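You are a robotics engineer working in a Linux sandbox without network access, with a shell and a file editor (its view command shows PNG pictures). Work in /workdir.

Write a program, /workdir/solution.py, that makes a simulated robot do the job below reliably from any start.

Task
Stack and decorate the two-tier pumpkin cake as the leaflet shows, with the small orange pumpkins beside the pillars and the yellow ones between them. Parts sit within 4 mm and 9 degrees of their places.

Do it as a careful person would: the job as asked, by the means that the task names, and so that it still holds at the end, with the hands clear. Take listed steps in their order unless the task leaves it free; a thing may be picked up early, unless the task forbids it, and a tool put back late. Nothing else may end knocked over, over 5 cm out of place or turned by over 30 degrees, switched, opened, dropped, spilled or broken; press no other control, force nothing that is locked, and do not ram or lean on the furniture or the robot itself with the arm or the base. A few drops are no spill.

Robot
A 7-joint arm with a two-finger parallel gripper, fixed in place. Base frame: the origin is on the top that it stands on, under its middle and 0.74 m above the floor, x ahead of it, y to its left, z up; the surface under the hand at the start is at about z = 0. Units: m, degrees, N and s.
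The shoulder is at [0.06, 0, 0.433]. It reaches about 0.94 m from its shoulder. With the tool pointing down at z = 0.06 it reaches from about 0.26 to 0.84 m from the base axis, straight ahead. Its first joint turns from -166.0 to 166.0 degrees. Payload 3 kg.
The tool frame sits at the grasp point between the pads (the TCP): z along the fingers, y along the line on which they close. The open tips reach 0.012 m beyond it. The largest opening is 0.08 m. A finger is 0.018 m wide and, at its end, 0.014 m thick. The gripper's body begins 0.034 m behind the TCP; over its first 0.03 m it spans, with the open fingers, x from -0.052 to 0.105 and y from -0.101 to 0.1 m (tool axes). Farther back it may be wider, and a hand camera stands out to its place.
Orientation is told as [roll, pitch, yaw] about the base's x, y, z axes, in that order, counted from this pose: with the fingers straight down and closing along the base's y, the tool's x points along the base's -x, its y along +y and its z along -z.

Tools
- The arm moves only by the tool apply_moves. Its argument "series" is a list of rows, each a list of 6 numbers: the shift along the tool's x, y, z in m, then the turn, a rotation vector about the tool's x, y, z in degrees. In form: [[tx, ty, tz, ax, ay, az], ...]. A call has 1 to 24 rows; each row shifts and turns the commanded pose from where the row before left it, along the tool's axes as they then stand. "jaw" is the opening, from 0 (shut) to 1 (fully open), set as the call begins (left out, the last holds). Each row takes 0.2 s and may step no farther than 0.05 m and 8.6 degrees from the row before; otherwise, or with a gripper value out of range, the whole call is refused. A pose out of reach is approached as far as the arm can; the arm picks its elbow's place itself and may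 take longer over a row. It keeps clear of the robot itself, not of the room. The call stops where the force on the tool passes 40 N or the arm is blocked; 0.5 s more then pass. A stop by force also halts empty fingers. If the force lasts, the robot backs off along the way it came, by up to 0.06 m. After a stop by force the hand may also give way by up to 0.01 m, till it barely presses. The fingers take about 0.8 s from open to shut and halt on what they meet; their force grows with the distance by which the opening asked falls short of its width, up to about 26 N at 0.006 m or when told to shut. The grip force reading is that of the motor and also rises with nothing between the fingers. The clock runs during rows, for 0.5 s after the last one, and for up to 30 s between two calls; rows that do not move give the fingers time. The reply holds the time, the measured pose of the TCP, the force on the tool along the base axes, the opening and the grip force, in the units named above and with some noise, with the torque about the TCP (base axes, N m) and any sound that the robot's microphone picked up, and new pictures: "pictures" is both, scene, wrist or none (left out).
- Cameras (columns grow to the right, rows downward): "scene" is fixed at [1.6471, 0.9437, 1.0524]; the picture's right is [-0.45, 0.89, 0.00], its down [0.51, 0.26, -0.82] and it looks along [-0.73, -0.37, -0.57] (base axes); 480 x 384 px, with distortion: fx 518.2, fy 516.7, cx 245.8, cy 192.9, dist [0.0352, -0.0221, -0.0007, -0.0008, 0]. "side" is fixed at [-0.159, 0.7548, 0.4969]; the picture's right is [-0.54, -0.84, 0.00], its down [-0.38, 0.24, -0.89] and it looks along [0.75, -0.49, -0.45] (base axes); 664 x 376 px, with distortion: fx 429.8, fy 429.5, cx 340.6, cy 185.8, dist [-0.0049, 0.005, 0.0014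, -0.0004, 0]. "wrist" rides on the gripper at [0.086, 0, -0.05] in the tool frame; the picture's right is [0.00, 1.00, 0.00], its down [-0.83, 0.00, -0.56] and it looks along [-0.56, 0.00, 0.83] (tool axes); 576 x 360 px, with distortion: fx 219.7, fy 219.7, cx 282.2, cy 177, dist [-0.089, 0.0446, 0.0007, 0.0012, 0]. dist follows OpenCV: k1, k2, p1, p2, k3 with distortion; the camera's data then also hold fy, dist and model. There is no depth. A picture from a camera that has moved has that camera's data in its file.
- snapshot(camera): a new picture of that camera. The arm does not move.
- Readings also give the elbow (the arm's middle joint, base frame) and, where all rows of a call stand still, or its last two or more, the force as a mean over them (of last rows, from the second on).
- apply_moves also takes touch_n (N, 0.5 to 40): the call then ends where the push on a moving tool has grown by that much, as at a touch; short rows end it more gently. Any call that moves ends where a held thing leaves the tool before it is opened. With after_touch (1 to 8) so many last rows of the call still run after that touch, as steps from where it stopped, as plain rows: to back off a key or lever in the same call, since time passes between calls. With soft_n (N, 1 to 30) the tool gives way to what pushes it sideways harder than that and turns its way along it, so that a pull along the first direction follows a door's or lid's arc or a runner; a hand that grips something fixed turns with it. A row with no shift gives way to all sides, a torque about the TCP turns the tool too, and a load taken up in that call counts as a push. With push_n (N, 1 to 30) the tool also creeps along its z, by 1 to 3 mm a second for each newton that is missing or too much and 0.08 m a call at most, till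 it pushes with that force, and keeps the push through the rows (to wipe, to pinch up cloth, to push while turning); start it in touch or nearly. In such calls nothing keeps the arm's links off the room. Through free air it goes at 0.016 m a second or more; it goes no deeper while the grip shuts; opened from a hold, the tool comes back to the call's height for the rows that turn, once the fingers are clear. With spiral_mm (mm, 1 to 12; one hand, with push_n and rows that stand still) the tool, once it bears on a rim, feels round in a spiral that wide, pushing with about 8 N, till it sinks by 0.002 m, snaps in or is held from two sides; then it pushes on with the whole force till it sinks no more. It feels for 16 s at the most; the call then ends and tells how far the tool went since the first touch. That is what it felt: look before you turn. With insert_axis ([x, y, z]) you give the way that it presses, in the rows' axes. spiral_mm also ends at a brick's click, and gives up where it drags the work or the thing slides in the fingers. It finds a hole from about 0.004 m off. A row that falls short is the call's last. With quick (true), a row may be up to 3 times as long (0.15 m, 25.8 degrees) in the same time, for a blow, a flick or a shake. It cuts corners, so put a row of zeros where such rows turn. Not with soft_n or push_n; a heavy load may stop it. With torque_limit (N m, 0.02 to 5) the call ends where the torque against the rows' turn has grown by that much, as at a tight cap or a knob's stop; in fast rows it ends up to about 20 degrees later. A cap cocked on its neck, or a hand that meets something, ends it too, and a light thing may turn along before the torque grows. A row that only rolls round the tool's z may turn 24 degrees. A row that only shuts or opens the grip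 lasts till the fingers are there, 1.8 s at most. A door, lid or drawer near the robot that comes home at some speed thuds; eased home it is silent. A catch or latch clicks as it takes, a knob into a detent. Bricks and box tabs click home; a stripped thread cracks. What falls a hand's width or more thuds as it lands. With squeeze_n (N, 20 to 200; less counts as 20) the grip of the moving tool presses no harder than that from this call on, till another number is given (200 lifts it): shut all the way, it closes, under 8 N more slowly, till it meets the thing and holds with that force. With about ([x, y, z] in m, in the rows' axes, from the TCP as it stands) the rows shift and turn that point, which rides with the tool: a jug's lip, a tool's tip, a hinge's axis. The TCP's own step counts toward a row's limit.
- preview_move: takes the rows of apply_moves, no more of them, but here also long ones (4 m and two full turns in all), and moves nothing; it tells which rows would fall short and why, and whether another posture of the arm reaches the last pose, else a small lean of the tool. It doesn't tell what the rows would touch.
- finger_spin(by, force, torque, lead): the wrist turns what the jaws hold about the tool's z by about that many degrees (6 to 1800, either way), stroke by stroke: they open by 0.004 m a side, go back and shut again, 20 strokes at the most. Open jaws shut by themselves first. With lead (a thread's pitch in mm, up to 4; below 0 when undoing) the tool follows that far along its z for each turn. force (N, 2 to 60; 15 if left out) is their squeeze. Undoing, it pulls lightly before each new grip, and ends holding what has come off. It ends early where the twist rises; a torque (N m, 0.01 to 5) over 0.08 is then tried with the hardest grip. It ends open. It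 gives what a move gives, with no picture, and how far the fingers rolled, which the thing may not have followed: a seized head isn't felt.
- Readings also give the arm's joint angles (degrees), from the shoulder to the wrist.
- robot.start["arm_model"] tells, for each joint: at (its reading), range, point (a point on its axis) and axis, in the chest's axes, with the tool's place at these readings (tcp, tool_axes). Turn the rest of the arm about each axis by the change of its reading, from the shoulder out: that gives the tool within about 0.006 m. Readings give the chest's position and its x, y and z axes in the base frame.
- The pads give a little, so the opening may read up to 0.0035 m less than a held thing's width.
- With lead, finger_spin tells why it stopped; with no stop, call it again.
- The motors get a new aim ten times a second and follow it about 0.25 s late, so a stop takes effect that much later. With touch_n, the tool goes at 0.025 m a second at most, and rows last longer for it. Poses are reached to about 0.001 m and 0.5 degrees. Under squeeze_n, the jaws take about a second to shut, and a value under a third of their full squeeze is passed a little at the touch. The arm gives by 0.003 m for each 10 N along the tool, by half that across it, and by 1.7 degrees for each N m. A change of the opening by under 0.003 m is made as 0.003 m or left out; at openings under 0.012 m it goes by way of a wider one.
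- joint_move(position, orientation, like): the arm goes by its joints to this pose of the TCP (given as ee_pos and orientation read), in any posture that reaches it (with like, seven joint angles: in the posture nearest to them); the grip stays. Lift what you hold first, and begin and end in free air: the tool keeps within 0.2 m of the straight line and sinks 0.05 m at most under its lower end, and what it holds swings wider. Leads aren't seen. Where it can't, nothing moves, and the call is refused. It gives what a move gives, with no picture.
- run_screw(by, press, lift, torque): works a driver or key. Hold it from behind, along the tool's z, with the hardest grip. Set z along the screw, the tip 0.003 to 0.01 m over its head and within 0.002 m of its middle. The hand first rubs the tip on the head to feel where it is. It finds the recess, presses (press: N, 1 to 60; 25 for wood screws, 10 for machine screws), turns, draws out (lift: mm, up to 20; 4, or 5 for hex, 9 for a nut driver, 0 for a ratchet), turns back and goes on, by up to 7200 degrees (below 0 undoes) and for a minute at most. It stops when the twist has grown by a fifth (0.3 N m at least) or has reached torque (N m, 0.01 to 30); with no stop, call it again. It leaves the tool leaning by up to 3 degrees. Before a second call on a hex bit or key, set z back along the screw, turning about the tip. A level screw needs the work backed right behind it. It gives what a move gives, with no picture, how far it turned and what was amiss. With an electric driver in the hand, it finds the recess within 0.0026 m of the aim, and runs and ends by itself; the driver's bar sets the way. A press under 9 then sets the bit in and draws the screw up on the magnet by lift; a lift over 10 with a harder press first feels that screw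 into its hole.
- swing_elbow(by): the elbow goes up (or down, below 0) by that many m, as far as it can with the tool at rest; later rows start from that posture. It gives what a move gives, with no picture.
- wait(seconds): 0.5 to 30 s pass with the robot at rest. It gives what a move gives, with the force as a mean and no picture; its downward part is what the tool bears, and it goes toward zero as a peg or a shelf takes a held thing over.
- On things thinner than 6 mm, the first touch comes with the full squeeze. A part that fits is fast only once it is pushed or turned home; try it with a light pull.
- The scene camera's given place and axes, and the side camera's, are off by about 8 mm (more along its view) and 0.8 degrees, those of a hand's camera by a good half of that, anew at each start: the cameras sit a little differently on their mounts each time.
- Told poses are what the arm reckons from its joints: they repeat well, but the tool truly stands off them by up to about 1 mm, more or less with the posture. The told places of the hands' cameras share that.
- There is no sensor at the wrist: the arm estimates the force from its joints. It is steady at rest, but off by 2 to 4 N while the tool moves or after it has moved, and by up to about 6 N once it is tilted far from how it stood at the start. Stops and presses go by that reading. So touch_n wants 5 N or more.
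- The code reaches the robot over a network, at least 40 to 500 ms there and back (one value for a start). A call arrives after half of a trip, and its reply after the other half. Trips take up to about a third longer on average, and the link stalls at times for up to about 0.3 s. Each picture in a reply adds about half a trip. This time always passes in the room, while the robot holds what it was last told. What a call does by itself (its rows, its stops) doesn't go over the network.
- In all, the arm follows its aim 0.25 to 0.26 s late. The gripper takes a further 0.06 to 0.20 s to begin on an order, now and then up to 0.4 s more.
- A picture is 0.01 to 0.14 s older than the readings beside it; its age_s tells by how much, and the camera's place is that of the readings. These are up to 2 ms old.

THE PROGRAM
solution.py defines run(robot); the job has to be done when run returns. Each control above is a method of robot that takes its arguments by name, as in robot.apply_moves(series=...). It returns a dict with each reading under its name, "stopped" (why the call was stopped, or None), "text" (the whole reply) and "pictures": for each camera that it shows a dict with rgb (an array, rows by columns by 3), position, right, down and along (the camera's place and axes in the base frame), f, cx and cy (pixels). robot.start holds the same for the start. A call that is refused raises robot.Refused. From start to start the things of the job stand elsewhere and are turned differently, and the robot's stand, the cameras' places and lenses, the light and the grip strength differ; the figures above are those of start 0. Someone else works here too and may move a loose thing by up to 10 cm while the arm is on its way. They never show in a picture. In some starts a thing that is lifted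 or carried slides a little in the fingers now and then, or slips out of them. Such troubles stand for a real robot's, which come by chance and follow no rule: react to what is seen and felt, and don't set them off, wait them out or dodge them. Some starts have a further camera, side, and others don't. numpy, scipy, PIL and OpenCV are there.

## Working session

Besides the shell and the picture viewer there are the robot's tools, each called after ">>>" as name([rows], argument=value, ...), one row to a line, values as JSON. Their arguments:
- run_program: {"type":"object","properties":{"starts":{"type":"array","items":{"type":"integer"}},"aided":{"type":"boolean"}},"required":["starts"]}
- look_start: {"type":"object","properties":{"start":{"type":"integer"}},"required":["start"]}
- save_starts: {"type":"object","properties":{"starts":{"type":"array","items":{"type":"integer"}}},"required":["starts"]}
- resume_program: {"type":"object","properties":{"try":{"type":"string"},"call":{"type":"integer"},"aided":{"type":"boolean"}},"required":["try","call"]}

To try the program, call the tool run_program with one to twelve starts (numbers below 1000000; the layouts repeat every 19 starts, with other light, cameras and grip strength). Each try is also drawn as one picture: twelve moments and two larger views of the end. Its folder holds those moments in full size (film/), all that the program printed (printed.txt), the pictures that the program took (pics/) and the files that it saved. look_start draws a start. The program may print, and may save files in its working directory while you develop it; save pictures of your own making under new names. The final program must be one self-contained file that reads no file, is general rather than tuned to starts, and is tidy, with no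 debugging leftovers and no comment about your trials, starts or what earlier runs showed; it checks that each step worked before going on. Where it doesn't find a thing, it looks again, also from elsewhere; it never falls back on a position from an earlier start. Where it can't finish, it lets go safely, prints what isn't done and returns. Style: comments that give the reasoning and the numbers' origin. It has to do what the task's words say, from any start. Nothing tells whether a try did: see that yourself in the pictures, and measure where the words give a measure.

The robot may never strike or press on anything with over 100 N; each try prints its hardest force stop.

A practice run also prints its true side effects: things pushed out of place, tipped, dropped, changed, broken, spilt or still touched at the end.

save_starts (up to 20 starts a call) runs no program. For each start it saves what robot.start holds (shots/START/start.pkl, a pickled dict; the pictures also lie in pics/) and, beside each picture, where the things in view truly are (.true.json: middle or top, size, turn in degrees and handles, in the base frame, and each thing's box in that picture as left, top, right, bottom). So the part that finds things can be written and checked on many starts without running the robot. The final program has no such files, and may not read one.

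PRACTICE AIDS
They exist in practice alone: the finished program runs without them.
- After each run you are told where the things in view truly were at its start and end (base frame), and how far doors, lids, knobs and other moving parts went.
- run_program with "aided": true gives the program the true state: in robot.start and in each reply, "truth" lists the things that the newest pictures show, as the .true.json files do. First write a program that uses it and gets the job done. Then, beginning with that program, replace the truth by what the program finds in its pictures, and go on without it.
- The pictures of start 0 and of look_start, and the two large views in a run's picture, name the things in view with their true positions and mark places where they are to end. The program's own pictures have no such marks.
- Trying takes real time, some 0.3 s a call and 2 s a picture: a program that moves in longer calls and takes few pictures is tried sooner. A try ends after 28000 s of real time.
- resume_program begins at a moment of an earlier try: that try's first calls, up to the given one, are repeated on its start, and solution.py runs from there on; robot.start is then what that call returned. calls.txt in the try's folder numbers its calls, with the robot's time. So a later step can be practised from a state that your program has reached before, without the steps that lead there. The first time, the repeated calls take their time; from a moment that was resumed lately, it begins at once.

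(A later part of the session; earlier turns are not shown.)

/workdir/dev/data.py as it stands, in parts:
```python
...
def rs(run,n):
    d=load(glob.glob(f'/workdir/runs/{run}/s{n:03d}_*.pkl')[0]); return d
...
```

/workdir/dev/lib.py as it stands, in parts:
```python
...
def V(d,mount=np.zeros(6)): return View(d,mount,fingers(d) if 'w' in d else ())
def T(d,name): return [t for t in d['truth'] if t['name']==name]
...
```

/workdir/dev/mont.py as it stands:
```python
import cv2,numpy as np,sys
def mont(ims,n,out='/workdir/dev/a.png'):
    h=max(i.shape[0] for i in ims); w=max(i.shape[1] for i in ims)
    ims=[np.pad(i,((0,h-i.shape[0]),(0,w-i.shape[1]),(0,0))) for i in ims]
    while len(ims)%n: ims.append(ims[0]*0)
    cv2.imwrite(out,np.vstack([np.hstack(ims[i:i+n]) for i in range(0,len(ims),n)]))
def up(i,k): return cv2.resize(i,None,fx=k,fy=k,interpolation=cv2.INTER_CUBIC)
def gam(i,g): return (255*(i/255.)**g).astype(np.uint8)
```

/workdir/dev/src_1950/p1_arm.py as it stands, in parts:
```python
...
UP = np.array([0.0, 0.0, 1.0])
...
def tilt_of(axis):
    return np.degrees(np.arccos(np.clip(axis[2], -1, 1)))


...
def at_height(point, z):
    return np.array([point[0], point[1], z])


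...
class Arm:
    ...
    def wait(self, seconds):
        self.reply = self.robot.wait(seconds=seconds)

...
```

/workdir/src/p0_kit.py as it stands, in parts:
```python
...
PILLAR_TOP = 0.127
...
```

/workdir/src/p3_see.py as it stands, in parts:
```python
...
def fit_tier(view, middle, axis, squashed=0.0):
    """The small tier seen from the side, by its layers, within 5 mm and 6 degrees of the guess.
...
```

```bash
cd /workdir; cat dev/t5.py; python dev/t5.py 2>&1 | tail -50; grep -n "def sits_on_pillars" -A22 src/p3_see.py; grep -n "def fit_tier" -A45 src/p3_see.py
```

```text
import glob,re
for f in sorted(glob.glob('runs/2[012]*/all.txt')):
    L=open(f).read().split('\n')
    for i,l in enumerate(L[:-3]):
        if ' wait ' in L[i+1] and 'jaw 0.04' in l:
            def wf(l):
                m=re.search(r'\] ([\d.]+) ([\d.]+) ',l); return float(m[1])*1e3,float(m[2])
            w,F=wf(l); w2,F2=wf(L[i+1]); o=float(re.search(r'jaw ([\d.]+)',l)[1])*1e3
            t=lambda l: float(re.search(r' ([\d.]+) \[',l)[1])
            free=[wf(x)[0] for x in L[max(0,i-30):i] if 'jaw 0.04' in x][:1]
            st=re.search(r"'strength': ([\d.]+)",open(sorted(glob.glob(f[:-7]+'state*take_tier*'))[0]).read()) if glob.glob(f[:-7]+'state*take_tier*') else None
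            if 'stopped' in l or abs(w-w2)>0.7 or F>5 or 0: print(f[5:17],'order %.1f'%o,'free',free,'then %.1f %.1fN'%(w,F),'later %.1f %.1fN'%(w2,F2),'dt %.1f'%(t(l)-t(L[i-1])),'STOP'*('stopped' in l),st and st[1])
            else: n=globals().get('n',0)+1; globals().setdefault('S',[]).append((float(st[1]) if st else 0,round(w2-o,1),round(t(l)-t(L[i-1]),1)))
print(n,sorted(S))
217_start285 order 47.3 free [46.9] then 46.3 5.0N later 46.1 3.9N dt 1.5 STOP 20.4
218_start291 order 47.4 free [47.1] then 46.5 3.0N later 46.5 3.7N dt 1.3 STOP 35.9
221_start326 order 47.1 free [46.699999999999996] then 45.6 5.4N later 45.4 5.3N dt 1.4 STOP 30.7
223_start334 order 47.4 free [47.1] then 46.4 3.3N later 46.4 3.8N dt 1.6 STOP 20.8
223_start345 order 47.1 free [46.5] then 42.6 16.5N later 47.1 1.9N dt 1.7 STOP 31.1
223_start345 order 45.4 free [45.0] then 39.6 13.5N later 45.9 1.6N dt 1.7 STOP 31.1
223_start345 order 43.1 free [42.6] then 41.7 3.5N later 42.0 4.2N dt 1.7 STOP 31.1
105 [(19.6, 1.3, 1.6), (19.8, 1.1, 1.8), (20.7, 0.8, 1.5), (20.8, 1.0, 1.9), (21.1, 1.9, 1.6), (21.3, 1.0, 2.0), (21.8, 1.1, 2.3), (22.0, 0.8, 2.0), (22.1, 0.8, 2.0), (22.1, 0.9, 1.6), (22.3, 1.2, 1.6), (22.5, 0.9, 1.9), (22.6, 0.9, 1.8), (22.8, 1.1, 1.7), (22.8, 1.2, 1.9), (22.9, 0.9, 1.5), (22.9, 0.9, 1.6), (22.9, 0.9, 1.7), (23.1, 0.9, 2.0), (23.5, 0.8, 1.7), (23.5, 0.9, 1.7), (24.0, 0.9, 1.8), (24.0, 0.9, 1.8), (24.2, 0.9, 1.7), (24.7, 0.8, 2.0), (25.1, 1.1, 1.6), (25.3, 0.7, 1.8), (25.9, 0.7, 1.7), (26.0, 0.9, 1.6), (26.0, 1.0, 1.7), (26.2, 0.6, 1.6), (26.8, 0.7, 1.7), (26.9, 1.0, 1.7), (27.0, 0.6, 1.7), (27.1, 0.8, 1.6), (27.3, 0.7, 1.8), (27.7, 0.5, 1.7), (28.1, 0.7, 2.0), (28.5, 0.7, 1.8), (29.5, 0.8, 1.6), (29.8, 0.5, 1.6), (29.9, 0.6, 1.8), (29.9, 1.0, 1.5), (30.1, 0.9, 1.5), (30.2, 0.9, 1.7),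 (30.6, 0.6, 2.0), (31.5, 0.8, 1.7), (31.6, 0.8, 1.9), (31.9, 0.9, 2.3), (32.1, 0.5, 1.5), (32.1, 0.6, 1.6), (32.8, 0.5, 1.7), (32.9, 0.6, 1.6), (33.1, 0.3, 1.6), (33.1, 0.6, 1.7), (33.8, 0.5, 1.6), (34.6, 0.5, 1.7), (35.0, 0.6, 1.6), (35.1, 0.3, 1.9), (35.1, 0.4, 1.7), (35.1, 0.4, 1.9), (35.3, 0.5, 1.5), (35.4, 0.6, 1.6), (35.4, 0.6, 1.9), (35.8, 0.1, 2.0), (35.8, 0.5, 1.7), (36.1, 0.4, 1.9), (36.1, 0.4, 2.0), (36.4, 0.4, 1.6), (36.5, 0.6, 1.9), (36.8, 0.4, 1.5), (36.8, 0.6, 1.7), (36.9, 0.5, 1.6), (37.0, 0.3, 1.6), (37.0, 0.3, 1.8), (37.5, 0.4, 1.8), (37.8, 0.5, 1.7), (37.8, 0.5, 1.8), (38.1, 0.6, 1.7), (38.4, 0.6, 1.4), (38.8, 0.4, 1.7), (38.9, 0.2, 1.8), (39.0, 0.5, 1.8), (39.1, 0.5, 1.9), (39.3, 0.5, 1.7), (39.4, 0.4, 1.6), (39.4, 0.4, 1.7), (39.7, 0.5, 1.7), (39.9, 0.3, 1.8), (40.8, 0.3, 1.9), (41.2, 0.3, 1.8), (41.2, 0.3, 1.8), (41.3, 0.3, 1.7), (41.8, 0.4, 1.7), (41.8, 0.4, 1.8), (41.9, 0.4, 1.7), (41.9, 0.5, 2.0), (42.6, 0.2, 1.7), (42.9, 0.3, 1.6), (43.5, 0.5, 1.7), (43.8, 0.2, 1.8), (44.1, 0.4, 1.6), (44.2, 0.5, 1.5), (44.2, 0.5, 1.7), (45.0, 0.6, 1.6)]
616:def sits_on_pillars(view, cake):
617-    """A peg on a pillar's rim would hold that side 12 mm up, which tilts the tier by 10 degrees."""
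618-    seat = at_height(cake.middle, PILLAR_TOP)
619-    fit = fit_tier(view, seat, UP)
620-    return fit is not None and np.linalg.norm(fit[0] - seat) < 0.004 and fit[1][2] > np.cos(np.radians(3))
621-
622-
623-def board_edges(margin, count):
624-    """Points `margin` outside the tier board's edges, from its pedestal, and their outward normals."""
625-    (x0, y0), (x1, y1) = TIER_BOARD
626-    xs, ys = np.linspace(x0 + 0.02, x1 - 0.02, count), np.linspace(y0 + 0.02, y1 - 0.02, count)
627-    rows = np.array([(x, y, 0, 0, s, 0) for y, s in ((y0, -1), (y1, 1)) for x in xs]
628-                    + [(x, y, 0, s, 0, 0) for x, s in ((x0, -1), (x1, 1)) for y in ys])
629-    return rows[:, :3] + margin * rows[:, 3:] + BOARD_TOP * UP, rows[:, 3:]
630-
631-
632-def find_board(view, near):
633-    """The pedestal's place, and the azimuth from there toward the pillars' end of the board."""
634-    pattern = [Term('blue', board_edges(-0.012, 10)[0], board_edges(0.016, 10)[0])]
635-    for middle, yaw, _ in search(view, pattern, grid(near, 0.016, 0.008, np.arange(0, 360, 4)), 0.008, 4, least=0.6):
636-        points, normals = board_edges(0.0, 14)
637-        facing = normals @ turned('z', yaw).T @ (view.origin - middle) > (points * normals).sum(axis=1)
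638-        points[facing, 2] = 0.0         # where the board's side shows, the blue ends on the table
583:def fit_tier(view, middle, axis, squashed=0.0):
584-    """The small tier seen from the side, by its layers, within 5 mm and 6 degrees of the guess.
585-
586-    Returns the middle of its underside, its axis and the share of its height lost in a grip, or None.
587-    """
588-    to_camera = view.origin - middle
589-    front = unit(to_camera - (to_camera @ axis) * axis)
590-    frame = np.array([front, np.cross(axis, front), axis])
591-    tangent = np.arccos(min(1.0, TIER_RADIUS / (to_camera @ front)))
592-    # (angle from the front, height, 1 or -1 where the edge faces up or down and 0 on the silhouette)
593-    edges = np.array([(a, z, s) for z, s in CREAM_EDGES for a in 0.8 * tangent * np.linspace(-1, 1, 7)]
594-                     + [(s * tangent, z, 0) for z in SPONGE_HEIGHTS for s in (-1, 1)])
595-    angle, height, upward = edges.T[:, :, None]
596-    radial = np.c_[np.cos(angle), np.sin(angle), 0 * angle]
597-    steps = 0, np.where(upward, np.cross(UP, radial), UP), np.where(upward, upward * UP, radial)
598-    span = max(2.0, 0.004 * view.focal[0] / (np.linalg.norm(to_camera) - TIER_RADIUS / 2))
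599-
600-    def axes(x):
601-        return Rotation.from_rotvec([x[3], x[4], 0]).as_matrix().T @ frame
602-
603-    def outline(x):
604-        points = TIER_RADIUS * radial + (height - (squashed + x[5]) * (height - TIER_HEIGHT / 2)) * UP
605-        pixels, beside, beyond = (view.pixels(guess + x[:3] + (points + 0.001 * step) @ axes(x)) for step in steps)
606-        return pixels, edge_normals(pixels, beside, beyond)
607-
608-    best, least = None, 0.75
609-    for guess in middle + 0.004 * np.vstack([np.zeros(3), frame[::-1], -frame[::-1]]):
610-        x, share = fit_edges(view, 'sponge', outline, [0.004] * 3 + [0.08] * 2 + [0.001 + squashed / 4], span)
611-        if share > least:
612-            best, least = (guess + x[:3], axes(x)[2], squashed + x[5]), share
613-    return best
614-
615-
616-def sits_on_pillars(view, cake):
617-    """A peg on a pillar's rim would hold that side 12 mm up, which tilts the tier by 10 degrees."""
618-    seat = at_height(cake.middle, PILLAR_TOP)
619-    fit = fit_tier(view, seat, UP)
620-    return fit is not None and np.linalg.norm(fit[0] - seat) < 0.004 and fit[1][2] > np.cos(np.radians(3))
621-
622-
623-def board_edges(margin, count):
624-    """Points `margin` outside the tier board's edges, from its pedestal, and their outward normals."""
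625-    (x0, y0), (x1, y1) = TIER_BOARD
626-    xs, ys = np.linspace(x0 + 0.02, x1 - 0.02, count), np.linspace(y0 + 0.02, y1 - 0.02, count)
627-    rows = np.array([(x, y, 0, 0, s, 0) for y, s in ((y0, -1), (y1, 1)) for x in xs]
628-                    + [(x, y, 0, s, 0, 0) for x, s in ((x0, -1), (x1, 1)) for y in ys])
```

```bash
cd /workdir; sed -n 250,364p src/p4_job.py; ls runs/223_start345 | head -30
```

```text
# the tier on its pedestal. Each stage is (distance of the lower pad's heel from the pedestal's axis,
# its height, the hand's pitch). The tip stops 3 mm short of the pedestal, and the last stage is such
# that the tier lies parallel to the fingers when the upper pad arrives, else that pad levers it out.
HEEL = np.array([0.0, -FULL_OPENING / 2, -0.005])
SCOOP = [(0.097, 0.066, 36), (0.077, 0.0505, 34), (0.065, 0.0495, 31), (0.056, 0.0495, 29),
         (0.050, 0.0515, 27.5), (0.0495, 0.058, 22), (0.047, 0.060, 19.5)]
LIFT = [(0.006, 18), (0.012, 17), (0.03, 14), (0.13, 14)]       # (rise, pitch) with the tier in the grip
# The upper pad only gets wholly onto the icing if the tier overhangs toward the hand. Its pegs
# stand 11 mm off the pedestal, so this much is free.
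OVERHANG = 0.008
# The cake pushes back with 0.6 N for each mm under 53 mm and dents from 7 N on; with less than
# 2.5 N the tier's weight levers it out of the grip. This width gives 3 to 4 N.
SANDWICH, SANDWICH_FORCE, SPONGE_STIFFNESS = 0.0475, 3.2, 600.0
JAW_GIVE = 0.006        # how far the jaws stay short of their order at the full squeeze

# The tier in that grip, in the tool's axes: the middle of its underside and its axis, and the
# hand's azimuth from a peg.
HeldTier = namedtuple('HeldTier', 'middle axis offset')
WELL_HELD = HeldTier(np.array([0.0, -TIER_HEIGHT / 2, 0.041]), np.array([0.0, 1.0, 0.0]), 60.0)


def tier_balls(held):
    """The plate's rim, the circle of the pegs' tips and the cake."""
    forward = unit(np.cross([1, 0, 0], held.axis))
    rim = circle(1, 0, 24) @ [np.cross(held.axis, forward), forward, held.axis]
    return np.vstack([np.c_[held.middle + radius * rim + rise * held.axis, np.full(len(rim), ball)]
                      for radius, rise, ball in ((0.064, 0.002, 0.004), (0.042, -0.006, 0.006), (0.03, 0.034, 0.018))])


def heel_pose(middle, azimuth, reach, height, pitch):
    """The pose of the open hand whose lower pad's heel is `reach` from the axis through `middle`."""
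    R = sideways(azimuth, pitch)
    return at_height(middle + reach * heading(azimuth), height) - R @ HEEL, R


def scoop_poses(middle, azimuth):
    """From above, under the plate, and up again."""
    poses = [heel_pose(middle, azimuth, *stage) for stage in SCOOP]
    lifted = [(poses[-1][0] + rise * UP, sideways(azimuth, pitch)) for rise, pitch in LIFT]
    return [(poses[0][0] + 0.1 * UP, poses[0][1])] + poses + lifted


PUSH_OPENING = 0.016


def push_ways(middle, goal):
    """Two finger tips, a little apart so that it doesn't turn, slide the tier by its upper edge.

    The hand leans over the tier, as its far side is out of the upright hand's reach. Where the
    wrist is at its end, the hand may stand askew by less than the angle of friction (19 degrees).
    """
    ahead = unit(at_height(goal - middle, 0))
    for lean, flip, skew in itertools.product((12, 20, 24, 28, 34), (0, 1), (0, 8, -8, 16, -16)):
        facing = azimuth_of(ahead) + skew
        R = leaning(facing + 180 * flip, (2 * flip - 1) * lean)
        flank = 0.0083 * np.sign(R[2, 0]) * R[:, 0]     # half a finger's width, less what the gap swallows
        end = at_height(goal - TIER_RADIUS * heading(facing), PEDESTAL_TOP + TIER_HEIGHT) + flank
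        behind = end - (apart(goal, middle) + 0.009) * ahead
        poses = [behind + 0.05 * UP, behind, end, end - 0.008 * ahead, behind + 0.05 * UP]
        yield Way(lean / 40 + abs(skew) / 20, [(p, R) for p in poses], [HAND] * len(poses))


# The tier comes down tilted, far peg first, as the hand has to pitch by this much to pass the pumpkins.
SEATING_PITCH = 19.5
# (rise, shift toward the hand) of that peg's root over its pillar's mouth; it comes down on its own slant.
LOWER = [(0.06, 0.0), (0.016, -0.004), (0.009, -0.003), (0.003, -0.001)]
# Opened, the lower finger lets the near pegs down into their pillars. Its heel follows the plate's
# arc, so as not to drag it: (shift outward, height, pitch). Then it leaves between plate and pumpkin.
SINK = [(0.001, 0.143, 23.5), (0.0015, 0.136, 27.5), (0.002, 0.129, 30.5), (0.003, 0.1235, 33)]
LEAVE = [(0.06, 0.1235, 27), (0.085, 0.1245, 22), (0.12, 0.137, 22), (0.15, 0.2, 22)]


def stack_poses(held, cake, pillar):
    """`pillar`: the azimuth of the one that takes the far peg."""
    far = wrap(held.offset - 180, 120) + 180
    toward = np.array([np.sin(np.radians(far)), 0, -np.cos(np.radians(far))])
    peg = held.middle + PILLAR_RING * unit(toward - (toward @ held.axis) * held.axis)
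    R, out = sideways(pillar + far, SEATING_PITCH), heading(pillar + far)
    seated = at_height(cake.middle + PILLAR_RING * heading(pillar), PILLAR_TOP) - R @ peg
    poses = [(seated + rise * UP + shift * out, R) for rise, shift in LOWER]
    heel = poses[-1][0] + R @ HEEL
    axis = heel - (heel - cake.middle) @ out * out
    return (poses + [heel_pose(heel, pillar + far, *stage) for stage in SINK]
            + [heel_pose(axis, pillar + far, *stage) for stage in LEAVE])


def carry_poses(first, last, height):
    """Stops between two poses, close enough for straight moves to keep the tier level."""
    start = azimuth_of(-first[1][:, 2])
    turn = wrap(azimuth_of(-last[1][:, 2]) - start)
    return [(at_height(first[0] + share * (last[0] - first[0]), height), sideways(start + share * turn, LIFT[-1][1]))
            for share in np.linspace(0, 1, int(abs(turn) / 25) + 3)]


Journey = namedtuple('Journey', 'azimuth offset pillar height')


def tier_ways(board, cake):
    """The whole journey at once, as the wrist must not flip on it.

    The pegs can't be seen; they lie 60 and 180 degrees from the board's long axis. Midway between
    two of them the tier tips straight; from nearer to one it tends to roll off sideways.
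    """
    spread, holding = hand_balls(FULL_OPENING), np.vstack([hand_balls(SANDWICH), tier_balls(WELL_HELD)])
    upper = HAND[HAND[:, 1] > -0.05]    # at the pillars, the lower end passes the cake alike from all sides
    for side, off in itertools.product((0, 120, 240), (0, -3, 3, -6, 6, -9, 9, -12, 12, -16, 16, -20, 20)):
        azimuth, held = board.yaw + side + off, WELL_HELD._replace(offset=60 + off)
        scooping = scoop_poses(board.middle, azimuth)
        for pillar, height in itertools.product(cake.yaw + np.array([0, 120, 240]), (0.24, 0.3)):
            seating = stack_poses(held, cake, pillar)
            carry = carry_poses(scooping[-1], seating[0], height)
            balls = ([spread] * (1 + len(SCOOP)) + [holding] * (len(LIFT) + len(carry) + 1)
                     + [upper] * (len(seating) - 1))
            journey = Journey(azimuth, held.offset, pillar, height)
            yield Way(abs(off) / 5 + height, scooping + carry + seating, balls, journey)
all.txt
calls.txt
film
film.png
log.txt
pics
printed.txt
s000_overview.pkl
s001_calibrate.pkl
s002_calibrate.pkl
s003_calibrate.pkl
s004_calibrate.pkl
s005_lookatboards.pkl
s006_lookatboards.pkl
s007_pick.pkl
s008_sightheldpart.pkl
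s009_setin.pkl
s010_pick.pkl
s011_sightheldpart.pkl
s012_setin.pkl
s013_pick.pkl
s014_sightheldpart.pkl
s015_setin.pkl
s016_pick.pkl
s017_sightheldpart.pkl
s018_setin.pkl
s019_pick.pkl
s020_sightheldpart.pkl
s021_setin.pkl
s022_pick.pkl
```

```bash
cd /workdir; for r in 223_start345 221_start326 223_start334 223_start344; do echo == $r; n=$(grep -n "jaw 0.04" runs/$r/all.txt | awk -F: '{print $1}' | while read k; do if sed -n "$((k+1))p" runs/$r/all.txt | grep -q ' wait '; then echo $k; fi; done | head -1); sed -n "$((n-4)),$((n+4))p" runs/$r/all.txt | cut -c1-260; done; grep -n "left the tool" runs/223_start345/all.txt | cut -c1-400
```

```text
== 223_start345
373 apply 2  641.0 [0.7099, 0.2117, 0.0811] [60.8, 0.2, -55.5] [0.7, 0.3, 1.7] 0.0795 0.0  [20, 52, -4, 102, 152, 38, -73]
374 apply 3  642.5 [0.7147, 0.2146, 0.0839] [62.4, -0.1, -55.4] [2.1, 0.5, 1.6] 0.0795 0.0  [20, 52, -4, 102, 153, 39, -74]
375 apply 6  644.6 [0.7121, 0.2127, 0.092] [67.8, -0.1, -55.5] [2.8, -0.7, 0.4] 0.0798 1.0  [18, 51, -3, 105, 155, 47, -77]
376 apply 3  646.1 [0.7126, 0.2135, 0.0951] [70.4, 0.1, -55.5] [3.0, -1.7, 1.8] 0.0798 0.6  [18, 51, -3, 106, 156, 50, -78]
377 apply 3 jaw 0.0471 647.8 [0.7131, 0.2138, 0.0954] [70.7, 0.1, -55.5] [2.6, -2.6, 2.9] 0.0426 16.5 stopped in row 3: the held thing left th [18, 51, -3, 106, 156, 50, -78]
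378 wait 0  650.2 [0.7131, 0.2138, 0.0951] [70.7, 0.2, -55.5] [3.2, -1.8, 2.3] 0.0471 1.9  [18, 51, -3, 106, 156, 50, -78]
379 apply 1  651.4 [0.7131, 0.2139, 0.0951] [70.7, 0.2, -55.5] [3.3, -1.9, 2.2] 0.0471 1.7  [18, 51, -3, 106, 156, 50, -78]
380 apply 1  652.6 [0.7133, 0.2138, 0.0948] [70.7, 0.2, -55.5] [3.4, -1.8, 2.0] 0.0471 1.9  [18, 51, -3, 106, 156, 50, -78]
381 apply 1  653.7 [0.7133, 0.2138, 0.0948] [70.7, 0.2, -55.5] [3.4, -1.7, 2.0] 0.0471 1.5  [18, 51, -3, 106, 156, 50, -78]
== 221_start326
377 apply 2  564.8 [0.7103, 0.2092, 0.0816] [60.6, 0.1, -55.1] [-0.3, -0.6, 0.1] 0.0797 0.1  [19, 52, -4, 102, 151, 37, -73]
378 apply 3  566.1 [0.7146, 0.2125, 0.0842] [62.3, -0.1, -55.1] [-1.1, -0.4, -1.2] 0.0798 0.6  [19, 52, -4, 102, 152, 39, -74]
379 apply 6  568.1 [0.7126, 0.211, 0.0925] [67.9, -0.2, -55.4] [0.3, 1.0, -1.9] 0.0798 0.8  [18, 51, -4, 105, 155, 47, -77]
380 apply 3  569.4 [0.7132, 0.2115, 0.0958] [70.5, 0.1, -55.5] [0.0, 0.1, -2.8] 0.0798 0.1  [18, 51, -3, 106, 155, 50, -78]
381 apply 3 jaw 0.0471 570.8 [0.7132, 0.2117, 0.0956] [70.3, 0.1, -55.5] [0.1, 1.1, -2.6] 0.0456 5.4 stopped in row 2: the held thing left th [18, 51, -3, 106, 155, 50, -77]
382 wait 0  573.1 [0.7133, 0.2118, 0.0955] [70.4, 0.1, -55.5] [0.3, 1.3, -1.9] 0.0454 5.3  [18, 51, -3, 106, 155, 50, -77]
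383 apply 1  574.0 [0.7133, 0.2118, 0.0954] [70.4, 0.1, -55.5] [0.5, 1.3, -1.9] 0.0454 5.3  [18, 51, -3, 106, 155, 50, -77]
384 apply 1  575.0 [0.7133, 0.2118, 0.0954] [70.4, 0.1, -55.5] [0.5, 1.4, -1.9] 0.0454 5.4  [18, 51, -3, 106, 155, 50, -77]
385 apply 1  575.9 [0.7133, 0.2118, 0.0954] [70.4, 0.1, -55.5] [0.4, 1.4, -1.9] 0.0454 5.1  [18, 51, -3, 106, 155, 50, -77]
== 223_start334
381 apply 2  502.9 [0.7562, 0.2224, 0.0814] [61.1, -0.2, -48.6] [0.1, 0.5, -0.9] 0.0802 0.0  [17, 58, -2, 90, 137, 35, -65]
382 apply 3  504.1 [0.7598, 0.2261, 0.0838] [62.5, -0.2, -48.6] [-0.7, 1.5, -1.8] 0.0802 0.0  [17, 58, -1, 90, 138, 36, -65]
383 apply 6  505.8 [0.7581, 0.2237, 0.093] [68.1, -0.2, -48.7] [1.5, 1.0, -3.8] 0.0802 0.0  [15, 57, -1, 93, 142, 43, -70]
384 apply 3  507.0 [0.7589, 0.2251, 0.0961] [70.6, 0.2, -48.7] [-0.4, 1.6, -2.6] 0.0802 0.0  [14, 57, -1, 94, 142, 46, -71]
385 apply 3 jaw 0.0474 508.6 [0.7592, 0.2248, 0.0952] [70.6, 0.2, -48.7] [1.1, 2.0, -3.6] 0.0464 3.3 stopped in row 3: the held thing left th [14, 57, -1, 94, 142, 46, -71]
386 wait 0  510.7 [0.7592, 0.2247, 0.0951] [70.6, 0.2, -48.7] [0.5, 1.6, -2.2] 0.0464 3.8  [14, 57, -1, 94, 142, 46, -71]
387 apply 1  511.4 [0.7592, 0.2247, 0.0951] [70.6, 0.2, -48.7] [0.5, 1.6, -2.2] 0.0464 4.1  [14, 57, -1, 94, 142, 46, -71]
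388 apply 1  512.2 [0.7592, 0.2247, 0.0951] [70.6, 0.2, -48.7] [0.5, 1.6, -2.3] 0.0464 4.0  [14, 57, -1, 94, 142, 46, -71]
389 apply 1  512.9 [0.7592, 0.2247, 0.0951] [70.6, 0.2, -48.7] [0.6, 1.7, -2.2] 0.0464 4.0  [14, 57, -1, 94, 142, 46, -71]
== 223_start344
382 apply 2  598.8 [0.7065, 0.2178, 0.0818] [60.7, -0.1, -56.4] [1.5, -4.7, -0.5] 0.08 0.1  [21, 52, -4, 102, 155, 37, -74]
383 apply 3  600.1 [0.7109, 0.2213, 0.0839] [62.4, -0.2, -56.5] [0.7, -4.5, 0.6] 0.08 0.0  [21, 52, -4, 102, 156, 39, -75]
384 apply 6  602.1 [0.7086, 0.2193, 0.092] [67.8, 0.2, -56.5] [2.2, -4.6, -2.0] 0.08 0.0  [20, 51, -4, 106, 157, 46, -77]
385 apply 3  603.5 [0.7093, 0.2198, 0.0955] [70.6, -0.1, -56.5] [1.9, -4.1, -2.5] 0.08 0.1  [20, 51, -4, 107, 158, 50, -78]
386 apply 3 jaw 0.0474 605.5 [0.7094, 0.2199, 0.0954] [70.6, -0.1, -56.5] [2.6, -5.1, 0.3] 0.0483 2.9  [20, 51, -4, 107, 158, 50, -78]
387 wait 0  607.7 [0.7094, 0.2199, 0.0953] [70.6, -0.1, -56.5] [2.4, -5.3, 0.3] 0.0482 2.7  [20, 51, -4, 107, 158, 50, -78]
388 apply 1  608.7 [0.7094, 0.2199, 0.0953] [70.6, -0.1, -56.5] [2.4, -5.1, 0.3] 0.0482 3.2  [20, 51, -4, 107, 158, 50, -78]
389 apply 1  609.7 [0.7094, 0.2199, 0.0953] [70.6, -0.1, -56.5] [2.7, -5.3, 0.2] 0.0482 2.5  [20, 51, -4, 107, 158, 50, -78]
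390 apply 1  610.7 [0.7094, 0.2199, 0.0953] [70.6, -0.1, -56.5] [2.5, -5.3, 0.2] 0.0482 2.9  [20, 51, -4, 107, 158, 50, -78]
```

```bash
cd /workdir; ls runs/223_start345 | grep pkl | tail -32; cat dev/lib.py | head -40; cat dev/data.py | head -60; grep -n TROUBLE runs/223_start345/*.txt | cut -c1-200 | head -20
```

```text
s068_stacktier.pkl
s069_stacktier.pkl
s070_overview.pkl
s071_locatecake.pkl
s072_lookatboards.pkl
s073_stacktier.pkl
s074_stacktier.pkl
s075_stacktier.pkl
s076_overview.pkl
s077_locatecake.pkl
s078_lookatboards.pkl
s079_stacktier.pkl
s080_stacktier.pkl
s081_stacktier.pkl
s082_overview.pkl
s083_locatecake.pkl
s084_lookatboards.pkl
s085_stacktier.pkl
s086_stacktier.pkl
s087_stacktier.pkl
s088_overview.pkl
s089_locatecake.pkl
s090_lookatboards.pkl
s091_stacktier.pkl
s092_stacktier.pkl
s093_stacktier.pkl
s094_overview.pkl
s095_locatecake.pkl
s096_lookatboards.pkl
s097_stacktier.pkl
s098_stacktier.pkl
s099_stacktier.pkl
import sys,time,warnings
exec(''.join(open(f'/workdir/src/{n}.py').read() for n in ('p1_arm','p0_kit','p2_plan','p3_see','p4_job')))
from data import *
np.set_printoptions(suppress=True,precision=2,linewidth=200)
def fingers(d):
    f=np.vstack([FINGER,[[x,y,-0.046,0.003] for x in(-0.009,0.009) for y in (0.014,0.03)]])+[0,d['w']/2,0,0.0015]
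    return [posed(f*[1,s,1,1],d['ee_pos'],d['R']) for s in (1,-1)]
def V(d,mount=np.zeros(6)): return View(d,mount,fingers(d) if 'w' in d else ())
def T(d,name): return [t for t in d['truth'] if t['name']==name]
M=pickle.load(open('/workdir/dev/mounts.pkl','rb'))
NM={'pillar':'cake pillar','orange pumpkin':'small sugar pumpkin','yellow pumpkin':'small sugar pumpkin','large pumpkin':'large sugar pumpkin','cinnamon stick':'cinnamon stick'}
KIND={k.name:k for k in (PILLAR,ORANGE,YELLOW,LARGE,STICK)}
def patch(d,v,P,r=30,k=3,text=''):
    u=v.pixels(P); im=up(cv2.getRectSubPix(bgr(d),(2*r,2*r),tuple(map(float,u))),k); cv2.drawMarker(im,(r*k,r*k),(0,255,0),0,8,1)
    cv2.putText(im,text,(2,12),0,0.45,(0,0,255),1); return im
import pickle,glob,cv2,numpy as np
from mont import *
def files(s,tag='*'): return sorted(glob.glob(f'/workdir/runs/06[56]_start{s}/s???_{tag}.pkl'))
def load(f):
    d=pickle.load(open(f,'rb')); d['rgb']=cv2.imdecode(d['png'],1); return d
def shots(s,tag='*'): return [load(f) for f in files(s,tag)]
def start(s): return pickle.load(open(f'/workdir/shots/{s}/start.pkl','rb'))
def bgr(d): return d['rgb'][...,::-1].copy()
def rs(run,n):
    d=load(glob.glob(f'/workdir/runs/{run}/s{n:03d}_*.pkl')[0]); return d
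def show(items,n=3,k=1):
    ims=[]
    for run,i in items:
        d=rs(run,i); im=up(bgr(d),k) if k!=1 else bgr(d); cv2.putText(im,f"{run} {i} {d['tag']}",(2,14),0,0.5,(0,0,255),1); ims.append(im)
    mont(ims,n)
runs/223_start345/log.txt:37:  657 c384 TROUBLE in stack_tier the small tier sits loosely in the grip pic 37
runs/223_start345/log.txt:49:  801 c459 TROUBLE in stack_tier the small tier sits loosely in the grip pic 46
runs/223_start345/log.txt:65:  998 c558 TROUBLE in stack_tier the small tier does not sit on its pillars pic 63
runs/223_start345/log.txt:70: 1022 c570 TROUBLE in stack_tier the small tier does not sit on its pillars pic 69
runs/223_start345/log.txt:75: 1046 c582 TROUBLE in stack_tier the small tier does not sit on its pillars pic 75
runs/223_start345/log.txt:80: 1070 c594 TROUBLE in stack_tier the small tier does not sit on its pillars pic 81
runs/223_start345/log.txt:85: 1093 c606 TROUBLE in stack_tier the small tier does not sit on its pillars pic 87
runs/223_start345/log.txt:90: 1118 c618 TROUBLE in stack_tier the small tier does not sit on its pillars pic 93
runs/223_start345/log.txt:95: 1142 c630 TROUBLE in stack_tier the small tier does not sit on its pillars pic 99
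runs/223_start345/printed.txt:1:TROUBLE stack_tier the small tier sits loosely in the grip
runs/223_start345/printed.txt:2:TROUBLE stack_tier the small tier sits loosely in the grip
runs/223_start345/printed.txt:3:TROUBLE stack_tier the small tier does not sit on its pillars
runs/223_start345/printed.txt:4:TROUBLE stack_tier the small tier does not sit on its pillars
runs/223_start345/printed.txt:5:TROUBLE stack_tier the small tier does not sit on its pillars
runs/223_start345/printed.txt:6:TROUBLE stack_tier the small tier does not sit on its pillars
runs/223_start345/printed.txt:7:TROUBLE stack_tier the small tier does not sit on its pillars
runs/223_start345/printed.txt:8:TROUBLE stack_tier the small tier does not sit on its pillars
runs/223_start345/printed.txt:9:TROUBLE stack_tier the small tier does not sit on its pillars
```

```bash
cd /workdir/dev; cat > t6.py <<'E'
from lib import *
import glob
for run,ids in (('223_start345',[60,61,62,63,67,68,69,73,74,75]),):
    for i in ids:
        d=rs(run,i)
        if i==ids[0]: print(d.keys())
        cake=[t for t in d['truth'] if 'lower' in t['name'] or 'large tier' in t['name']]
        if i==ids[0]: print([ (t['name'],t.get('middle')) for t in d['truth']])
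        v=V(d,np.array(d.get('mount',np.zeros(6))))
        up_=[t for t in d['truth'] if 'upper' in t['name'] or 'small tier' in t['name']]
        if not up_: print(i,d['tag'],'no tier'); continue
        seat=at_height(up_[0]['middle'],PILLAR_TOP)
        out=[]
        for sq in (0,0.04,0.08):
            f=fit_tier(v,seat,UP,sq)
            out.append(None if f is None else ((f[0]-seat)*1e3,round(tilt_of(f[1]),1),round(f[2],3)))
        print(i,d['tag'],out)
E
python t6.py
```

```text
dict_keys(['position', 'right', 'down', 'along', 'f', 'cx', 'cy', 'fy', 'dist', 'model', 'age_s', 'ee_pos', 'R', 'truth', 'w', 'tag', 'mount', 'png', 'held', 'rgb'])
[('cake pillar', None), ('cake pillar', None), ('cake pillar', None), ('small sugar pumpkin', None), ('small sugar pumpkin', None), ('small sugar pumpkin', None), ('small sugar pumpkin', None), ('small sugar pumpkin', None), ('small sugar pumpkin', None), ('small cake tier', None), ('large sugar pumpkin', None), ('cinnamon stick', None), ('large cake tier', None), ('cake leaflet', None), ('tier board', None), ('decoration board', None)]
60 seattier no tier
61 stacktier no tier
62 stacktier no tier
63 stacktier no tier
67 stacktier no tier
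68 stacktier no tier
69 stacktier no tier
73 stacktier no tier
74 stacktier no tier
75 stacktier no tier
```

```bash
cd /workdir/dev; cat > t6.py <<'E'
from lib import *
for run,ids in (('223_start345',[60,61,62,63,67,68,69,73,74,75]),):
    for i in ids:
        d=rs(run,i)
        t=T(d,'small cake tier')
        if i==ids[0]: print(t)
        if not t: print(i,'no tier'); continue
        v=V(d,np.array(d['mount']))
        key=[k for k in t[0] if k in ('position','middle','pos','center','centre','at')][0]
        seat=at_height(t[0][key],PILLAR_TOP)
        out=[]
        for sq in (0,0.04,0.08):
            f=fit_tier(v,seat,UP,sq)
            out.append(None if f is None else ((f[0]-seat)*1e3,round(tilt_of(f[1]),1),round(f[2],3)))
        print(i,d['tag'],out)
E
python t6.py
```

```text
[{'name': 'small cake tier', 'centre': [0.464, 0.256, 0.146], 'size': [0.136, 0.136, 0.066], 'yaw': -60.0, 'tilt': 0, 'foot_top_z': [0.113, 0.179]}]
60 seattier [None, (array([ 0.  , -0.81, -0.31]), np.float64(1.3), np.float64(0.079)), (array([ 0.26, -1.24, -0.51]), np.float64(0.9), np.float64(0.103))]
61 stacktier [(array([-0.92,  1.39,  0.59]), np.float64(3.8), np.float64(0.0)), (array([-0.85,  0.7 , -0.69]), np.float64(2.1), np.float64(0.046)), (array([-0.67,  0.41, -2.42]), np.float64(0.4), np.float64(0.084))]
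62 stacktier [(array([-1.67,  0.87,  1.81]), np.float64(4.2), np.float64(0.0)), (array([-1.38,  0.64, -0.44]), np.float64(2.0), np.float64(0.046)), (array([-1.01,  0.23, -1.64]), np.float64(0.6), np.float64(0.084))]
63 stacktier [(array([-2.75,  0.57,  0.01]), np.float64(3.3), np.float64(0.0)), (array([-1.87,  0.44, -0.79]), np.float64(1.8), np.float64(0.047)), (array([-1.27,  0.08, -1.81]), np.float64(0.4), np.float64(0.084))]
67 stacktier [(array([ 0.14,  1.71, -0.07]), np.float64(3.4), np.float64(0.0)), (array([-0.06,  1.06, -1.49]), np.float64(1.7), np.float64(0.047)), (array([-0.19,  0.34, -2.62]), np.float64(0.1), np.float64(0.086))]
68 stacktier [(array([-1.14,  1.38,  0.73]), np.float64(3.7), np.float64(0.0)), (array([-1.03,  1.01, -1.12]), np.float64(1.8), np.float64(0.048)), (array([-0.82,  0.56, -2.68]), np.float64(0.1), np.float64(0.088))]
69 stacktier [(array([-1.53,  1.24,  0.9 ]), np.float64(3.9), np.float64(0.0)), (array([-0.79,  0.51,  0.46]), np.float64(2.6), np.float64(0.046)), (array([-0.41,  0.1 , -0.3 ]), np.float64(1.4), np.float64(0.079))]
73 stacktier [(array([0.08, 1.67, 0.07]), np.float64(3.5), np.float64(0.0)), (array([-0.16,  0.99, -1.32]), np.float64(1.7), np.float64(0.047)), (array([-0.32,  0.39, -1.85]), np.float64(0.7), np.float64(0.081))]
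74 stacktier [(array([-0.74,  1.69,  0.03]), np.float64(3.4), np.float64(0.0)), (array([-0.53,  1.03, -1.07]), np.float64(1.8), np.float64(0.047)), (array([-0.36,  0.35, -2.2 ]), np.float64(0.4), np.float64(0.087))]
75 stacktier [(array([-1.62,  1.55,  0.94]), np.float64(4.0), np.float64(0.0)), (array([-1.2 ,  0.77, -0.11]), np.float64(2.4), np.float64(0.045)), (array([-0.84,  0.28, -1.3 ]), np.float64(0.9), np.float64(0.081))]
```

```bash
cd /workdir; sed -n 340,378p runs/223_start345/all.txt | cut -c1-150; cat > solution.py <<'E'
def run(robot):
    def j(o,rows=3,**k):
        r=robot.apply_moves(series=[[0.0]*6]*rows,jaw=o/0.08,**k); print('jaw',o,r['clock'],r['grip_width'],r['grip_force'],r['stopped'],r['contact_force']); return r
    def w(s=1.5):
        r=robot.wait(seconds=s); print('wait',r['clock'],r['grip_width'],r['grip_force'])
    r=j(0.0471); print(r['text']); w()
E
```

```text
340 apply 2  574.0 [0.5428, 0.2147, 0.1537] [0.2, 15.0, 0.2] [0.9, 0.4, 2.7] 0.0363 0.0  [22, 30, 1, 120, 8, 44, 16]
341 apply 1  575.1 [0.543, 0.2149, 0.1536] [0.2, 15.1, 0.2] [0.9, 0.4, 2.7] 0.0363 0.0  [22, 30, 1, 120, 8, 44, 16]
342 joint 0  576.9 [0.5123, 0.255, 0.2331] [0.1, 17.7, 0.1] [1.9, -0.9, 1.9] 0.0363 0.2  [27, 20, 0, 121, 10, 55, 20]
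343 apply 1  578.0 [0.5119, 0.2548, 0.2324] [0.1, 17.9, 0.1] [1.9, -0.9, 1.5] 0.0363 0.0  [27, 20, 0, 121, 10, 55, 20]
344 apply 3 jaw 0.0800 580.4 [0.5119, 0.2548, 0.2324] [0.1, 17.9, 0.1] [1.9, -0.7, 1.6] 0.0801 0.0  [27, 20, 0, 121, 10, 55, 20]
345 joint 0  583.7 [0.7546, 0.2647, 0.239] [0.0, 13.2, 0.2] [2.0, 0.2, 2.1] 0.0801 0.1  [21, 60, -2, 52, 6, 81, 18]
346 apply 1  584.9 [0.7546, 0.265, 0.2393] [0.0, 13.1, 0.2] [2.1, 0.2, 2.1] 0.0801 0.0  [21, 59, -2, 52, 6, 81, 18]
347 apply 3 jaw 0.0160 587.8 [0.7545, 0.265, 0.2392] [0.0, 13.1, 0.2] [2.1, 0.2, 2.1] 0.0162 0.1  [21, 59, -2, 52, 6, 81, 18]
348 joint 0  590.0 [0.7896, 0.2659, 0.1578] [0.0, -12.1, 33.7] [2.5, 2.3, -1.1] 0.0162 0.1  [19, 56, 1, 76, 4, 36, -17]
349 apply 9  592.8 [0.7894, 0.266, 0.1082] [0.0, -12.1, 33.8] [0.7, -0.6, 3.0] 0.0162 0.2  [19, 62, 1, 73, 3, 33, -17]
350 apply 1  593.9 [0.7888, 0.2657, 0.1068] [0.0, -12.0, 33.8] [0.1, -1.4, 3.0] 0.0162 0.2  [19, 63, 1, 72, 3, 33, -17]
351 apply 1  595.1 [0.7893, 0.2659, 0.1084] [0.0, -12.1, 33.8] [0.2, -1.2, 3.2] 0.0162 0.0  [19, 62, 1, 73, 3, 33, -17]
352 apply 9  597.8 [0.776, 0.2564, 0.1089] [0.0, -12.1, 33.8] [1.3, 2.1, 3.2] 0.0162 0.4  [18, 59, 2, 79, 4, 30, -18]
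353 apply 1  599.0 [0.7819, 0.261, 0.1081] [0.0, -12.0, 33.8] [0.6, 0.4, 2.5] 0.0162 0.0  [18, 61, 1, 76, 3, 32, -17]
354 apply 3  600.5 [0.7896, 0.2658, 0.1582] [0.0, -12.0, 33.8] [2.7, -0.4, 1.4] 0.0162 0.0  [19, 56, 1, 76, 3, 36, -17]
355 apply 3 jaw 0.0800 602.6 [0.79, 0.2658, 0.1586] [0.0, -12.1, 33.8] [2.6, -0.5, 1.3] 0.0795 0.1  [19, 56, 1, 76, 3, 36, -17]
356 joint 0  604.9 [0.7551, 0.2653, 0.2385] [-0.1, 13.0, -0.2] [2.1, 1.4, 1.3] 0.0795 0.0  [20, 60, -1, 52, 5, 81, 18]
357 apply 1  606.1 [0.755, 0.2652, 0.239] [-0.1, 13.0, -0.1] [1.7, 0.7, 1.0] 0.0795 0.0  [20, 60, -1, 52, 5, 81, 18]
358 apply 3 jaw 0.0469 608.4 [0.755, 0.2652, 0.2389] [-0.1, 13.0, -0.1] [1.7, 0.7, 0.9] 0.0465 0.1  [20, 60, -1, 52, 5, 81, 18]
359 apply 3 jaw 0.0800 610.3 [0.755, 0.2652, 0.2388] [-0.1, 13.0, -0.1] [1.6, 0.7, 1.0] 0.0795 0.1  [20, 60, -1, 52, 5, 81, 18]
360 apply 3 jaw 0.0474 612.2 [0.755, 0.2651, 0.2388] [-0.1, 13.0, -0.1] [1.7, 0.6, 1.0] 0.0477 0.0  [20, 60, -1, 52, 5, 81, 18]
361 apply 3 jaw 0.0800 614.1 [0.755, 0.2651, 0.2387] [-0.1, 13.0, -0.1] [1.7, 0.6, 0.9] 0.0795 0.0  [20, 60, -1, 52, 5, 81, 18]
362 apply 3 jaw 0.0471 616.0 [0.755, 0.2651, 0.2387] [-0.1, 13.0, -0.1] [1.7, 0.5, 0.9] 0.0465 0.1  [20, 60, -1, 52, 5, 81, 18]
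363 apply 3 jaw 0.0800 618.0 [0.755, 0.2651, 0.2386] [-0.1, 13.0, -0.1] [1.6, 0.6, 0.9] 0.0795 0.0  [20, 60, -1, 52, 5, 81, 18]
364 apply 3 jaw 0.0473 619.9 [0.755, 0.2651, 0.2386] [-0.1, 13.0, -0.1] [1.6, 0.6, 0.9] 0.0477 0.2  [20, 60, -1, 52, 5, 81, 18]
365 apply 3 jaw 0.0800 621.9 [0.755, 0.2651, 0.2385] [-0.1, 13.0, -0.1] [1.5, 0.7, 0.9] 0.0795 0.1  [20, 60, -1, 52, 5, 81, 18]
366 apply 3 jaw 0.0472 623.8 [0.755, 0.2651, 0.2385] [-0.1, 13.0, -0.1] [1.5, 0.6, 1.0] 0.0477 0.0  [20, 60, -1, 52, 5, 81, 18]
367 apply 3 jaw 0.0800 625.7 [0.755, 0.265, 0.2388] [-0.1, 13.0, -0.1] [1.7, 0.5, 0.9] 0.0795 0.1  [20, 60, -1, 52, 5, 81, 18]
368 joint 0  630.1 [0.6791, 0.1911, 0.1959] [54.1, 0.1, -55.2] [2.8, -1.0, 0.2] 0.0795 0.1  [18, 32, -1, 114, 142, 24, -64]
369 apply 17  634.5 [0.6792, 0.1914, 0.0952] [54.0, 0.1, -55.6] [2.0, -0.4, 2.3] 0.0795 0.0  [20, 46, -4, 108, 149, 31, -70]
370 apply 1  635.6 [0.679, 0.1914, 0.0947] [54.0, 0.1, -55.6] [1.8, -0.2, 2.0] 0.0795 0.0  [20, 46, -4, 108, 149, 31, -70]
371 apply 7  638.1 [0.6953, 0.2016, 0.0798] [56.2, -0.1, -55.6] [0.9, -1.0, 2.3] 0.0798 0.3  [20, 50, -4, 104, 150, 33, -71]
372 apply 3  639.7 [0.7038, 0.2072, 0.0802] [58.9, 0.0, -55.5] [2.3, -0.8, 1.4] 0.0795 0.1  [20, 51, -4, 103, 152, 36, -72]
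373 apply 2  641.0 [0.7099, 0.2117, 0.0811] [60.8, 0.2, -55.5] [0.7, 0.3, 1.7] 0.0795 0.0  [20, 52, -4, 102, 152, 38, -73]
374 apply 3  642.5 [0.7147, 0.2146, 0.0839] [62.4, -0.1, -55.4] [2.1, 0.5, 1.6] 0.0795 0.0  [20, 52, -4, 102, 153, 39, -74]
375 apply 6  644.6 [0.7121, 0.2127, 0.092] [67.8, -0.1, -55.5] [2.8, -0.7, 0.4] 0.0798 1.0  [18, 51, -3, 105, 155, 47, -77]
376 apply 3  646.1 [0.7126, 0.2135, 0.0951] [70.4, 0.1, -55.5] [3.0, -1.7, 1.8] 0.0798 0.6  [18, 51, -3, 106, 156, 50, -78]
377 apply 3 jaw 0.0471 647.8 [0.7131, 0.2138, 0.0954] [70.7, 0.1, -55.5] [2.6, -2.6, 2.9] 0.0426 16.5 stopped in row 3: the held thing left th [18, 51
378 wait 0  650.2 [0.7131, 0.2138, 0.0951] [70.7, 0.2, -55.5] [3.2, -1.8, 2.3] 0.0471 1.9  [18, 51, -3, 106, 156, 50, -78]
```

>>> resume_program(try="223_start345", call=376, aided=true)

```text
start 345: the program ran to its end; ended at 650 s after 2 calls; force stops 0; side effects: cake upper is still touched; picture: runs/224_start345/film.png
truly, at the start (base frame, m): cake pillar middle [0.659, 0.374, 0.07], turned -175.0 degrees; cake pillar middle [0.724, 0.38, 0.07], turned -175.0 degrees; cake pillar middle [0.789, 0.385, 0.07], turned -175.0 degrees; small sugar pumpkin middle [0.244, 0.382, 0.036], turned -170.0 degrees; small sugar pumpkin middle [0.18, 0.371, 0.036], turned -170.0 degrees; small sugar pumpkin middle [0.191, 0.307, 0.036], turned -170.0 degrees; small sugar pumpkin middle [0.255, 0.318, 0.036], turned -170.0 degrees; small sugar pumpkin middle [0.116, 0.36, 0.036], turned -170.0 degrees; small sugar pumpkin middle [0.127, 0.296, 0.036], turned -170.0 degrees; small cake tier middle [0.736, 0.23, 0.073], turned -175.0 degrees; large sugar pumpkin middle [0.247, 0.22, 0.041], turned -170.0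 degrees; cinnamon stick middle [0.164, 0.206, 0.032], turned -170.0 degrees; cake leaflet middle [0.487, -0.025, 0.133], turned -176.0 degrees; large cake tier middle [0.465, 0.255, 0.039], turned -180.0 degrees
truly, at the end (base frame, m): cake pillar middle [0.504, 0.278, 0.07], turned -126.0 degrees; cake pillar middle [0.426, 0.278, 0.07], turned -118.0 degrees; cake pillar middle [0.465, 0.21, 0.07], turned -106.0 degrees; small sugar pumpkin middle [0.535, 0.295, 0.08], turned 135.0 degrees; small sugar pumpkin middle [0.465, 0.336, 0.08], turned -166.0 degrees; small sugar pumpkin middle [0.465, 0.173, 0.08], turned -5.0 degrees; small sugar pumpkin middle [0.395, 0.215, 0.08], turned 161.0 degrees; small sugar pumpkin middle [0.395, 0.296, 0.08], turned -109.0 degrees; small sugar pumpkin middle [0.536, 0.214, 0.08], turned 161.0 degrees; small cake tier middle [0.744, 0.235, 0.077], turned -176.0 degrees; large sugar pumpkin middle [0.247, 0.22, 0.041], turned -170.0 degrees; cinnamon stick middle [0.164, 0.206, 0.032], turned -170.0 degrees; tier board middle [0.733, 0.265, 0.026], turned -175.0 degrees; large cake tier middle [0.465, 0.255, 0.039], turned 180.0 degrees; cake leaflet middle [0.487, -0.025, 0.133], turned -176.0 degrees
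jaw 0.0471 647.8 0.0426 16.5 stopped in row 3: the held thing left the tool; the commanded pose is now the measured one [2.6, -2.6, 2.9]
clock: 647.8
ee_pos: [0.7131, 0.2135, 0.0954]
orientation: [70.7, 0.1, -55.5]
contact_force: [2.6, -2.6, 2.9]
mean force: [3.07, -1.69, 2.34]
moment: [0.04, 0.3, 0.48]
grip_width: 0.0426
grip_force: 16.5
joint angles: [17.7, 51.2, -3.0, 106.0, 155.6, 50.2, -77.8]
elbow: [0.345, 0.0859, 0.5668]
joints allow a turn about the tool's z of: [280.0, -150.0]
chest position: [-0.0001, -0.0001, 0.4331]
chest axes: [[1.0, 0.0, 0.0], [0.0, 1.0, 0.0], [0.0, 0.0, 1.0]]
stopped in row 3: the held thing left the tool; the commanded pose is now the measured one
wait 650.2 0.0471 1.3
```

```bash
cd /workdir; cat > solution.py <<'E'
def run(robot):
    def j(o,rows=3,**k):
        r=robot.apply_moves(series=[[0.0]*6]*rows,jaw=o/0.08,**k); print('jaw',o,rows,r['clock'],r['grip_width'],r['grip_force'],r['stopped'],r['contact_force']); return r
    def w(s=1.0):
        r=robot.wait(seconds=s); print('wait',r['clock'],r['grip_width'],r['grip_force'])
    for o in (0.0519,0.0507,0.0495,0.0483,0.0477,0.0471,0.0471,0.0466):
        j(o); w(); j(0.08)
E
```

```text
(no output)
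```

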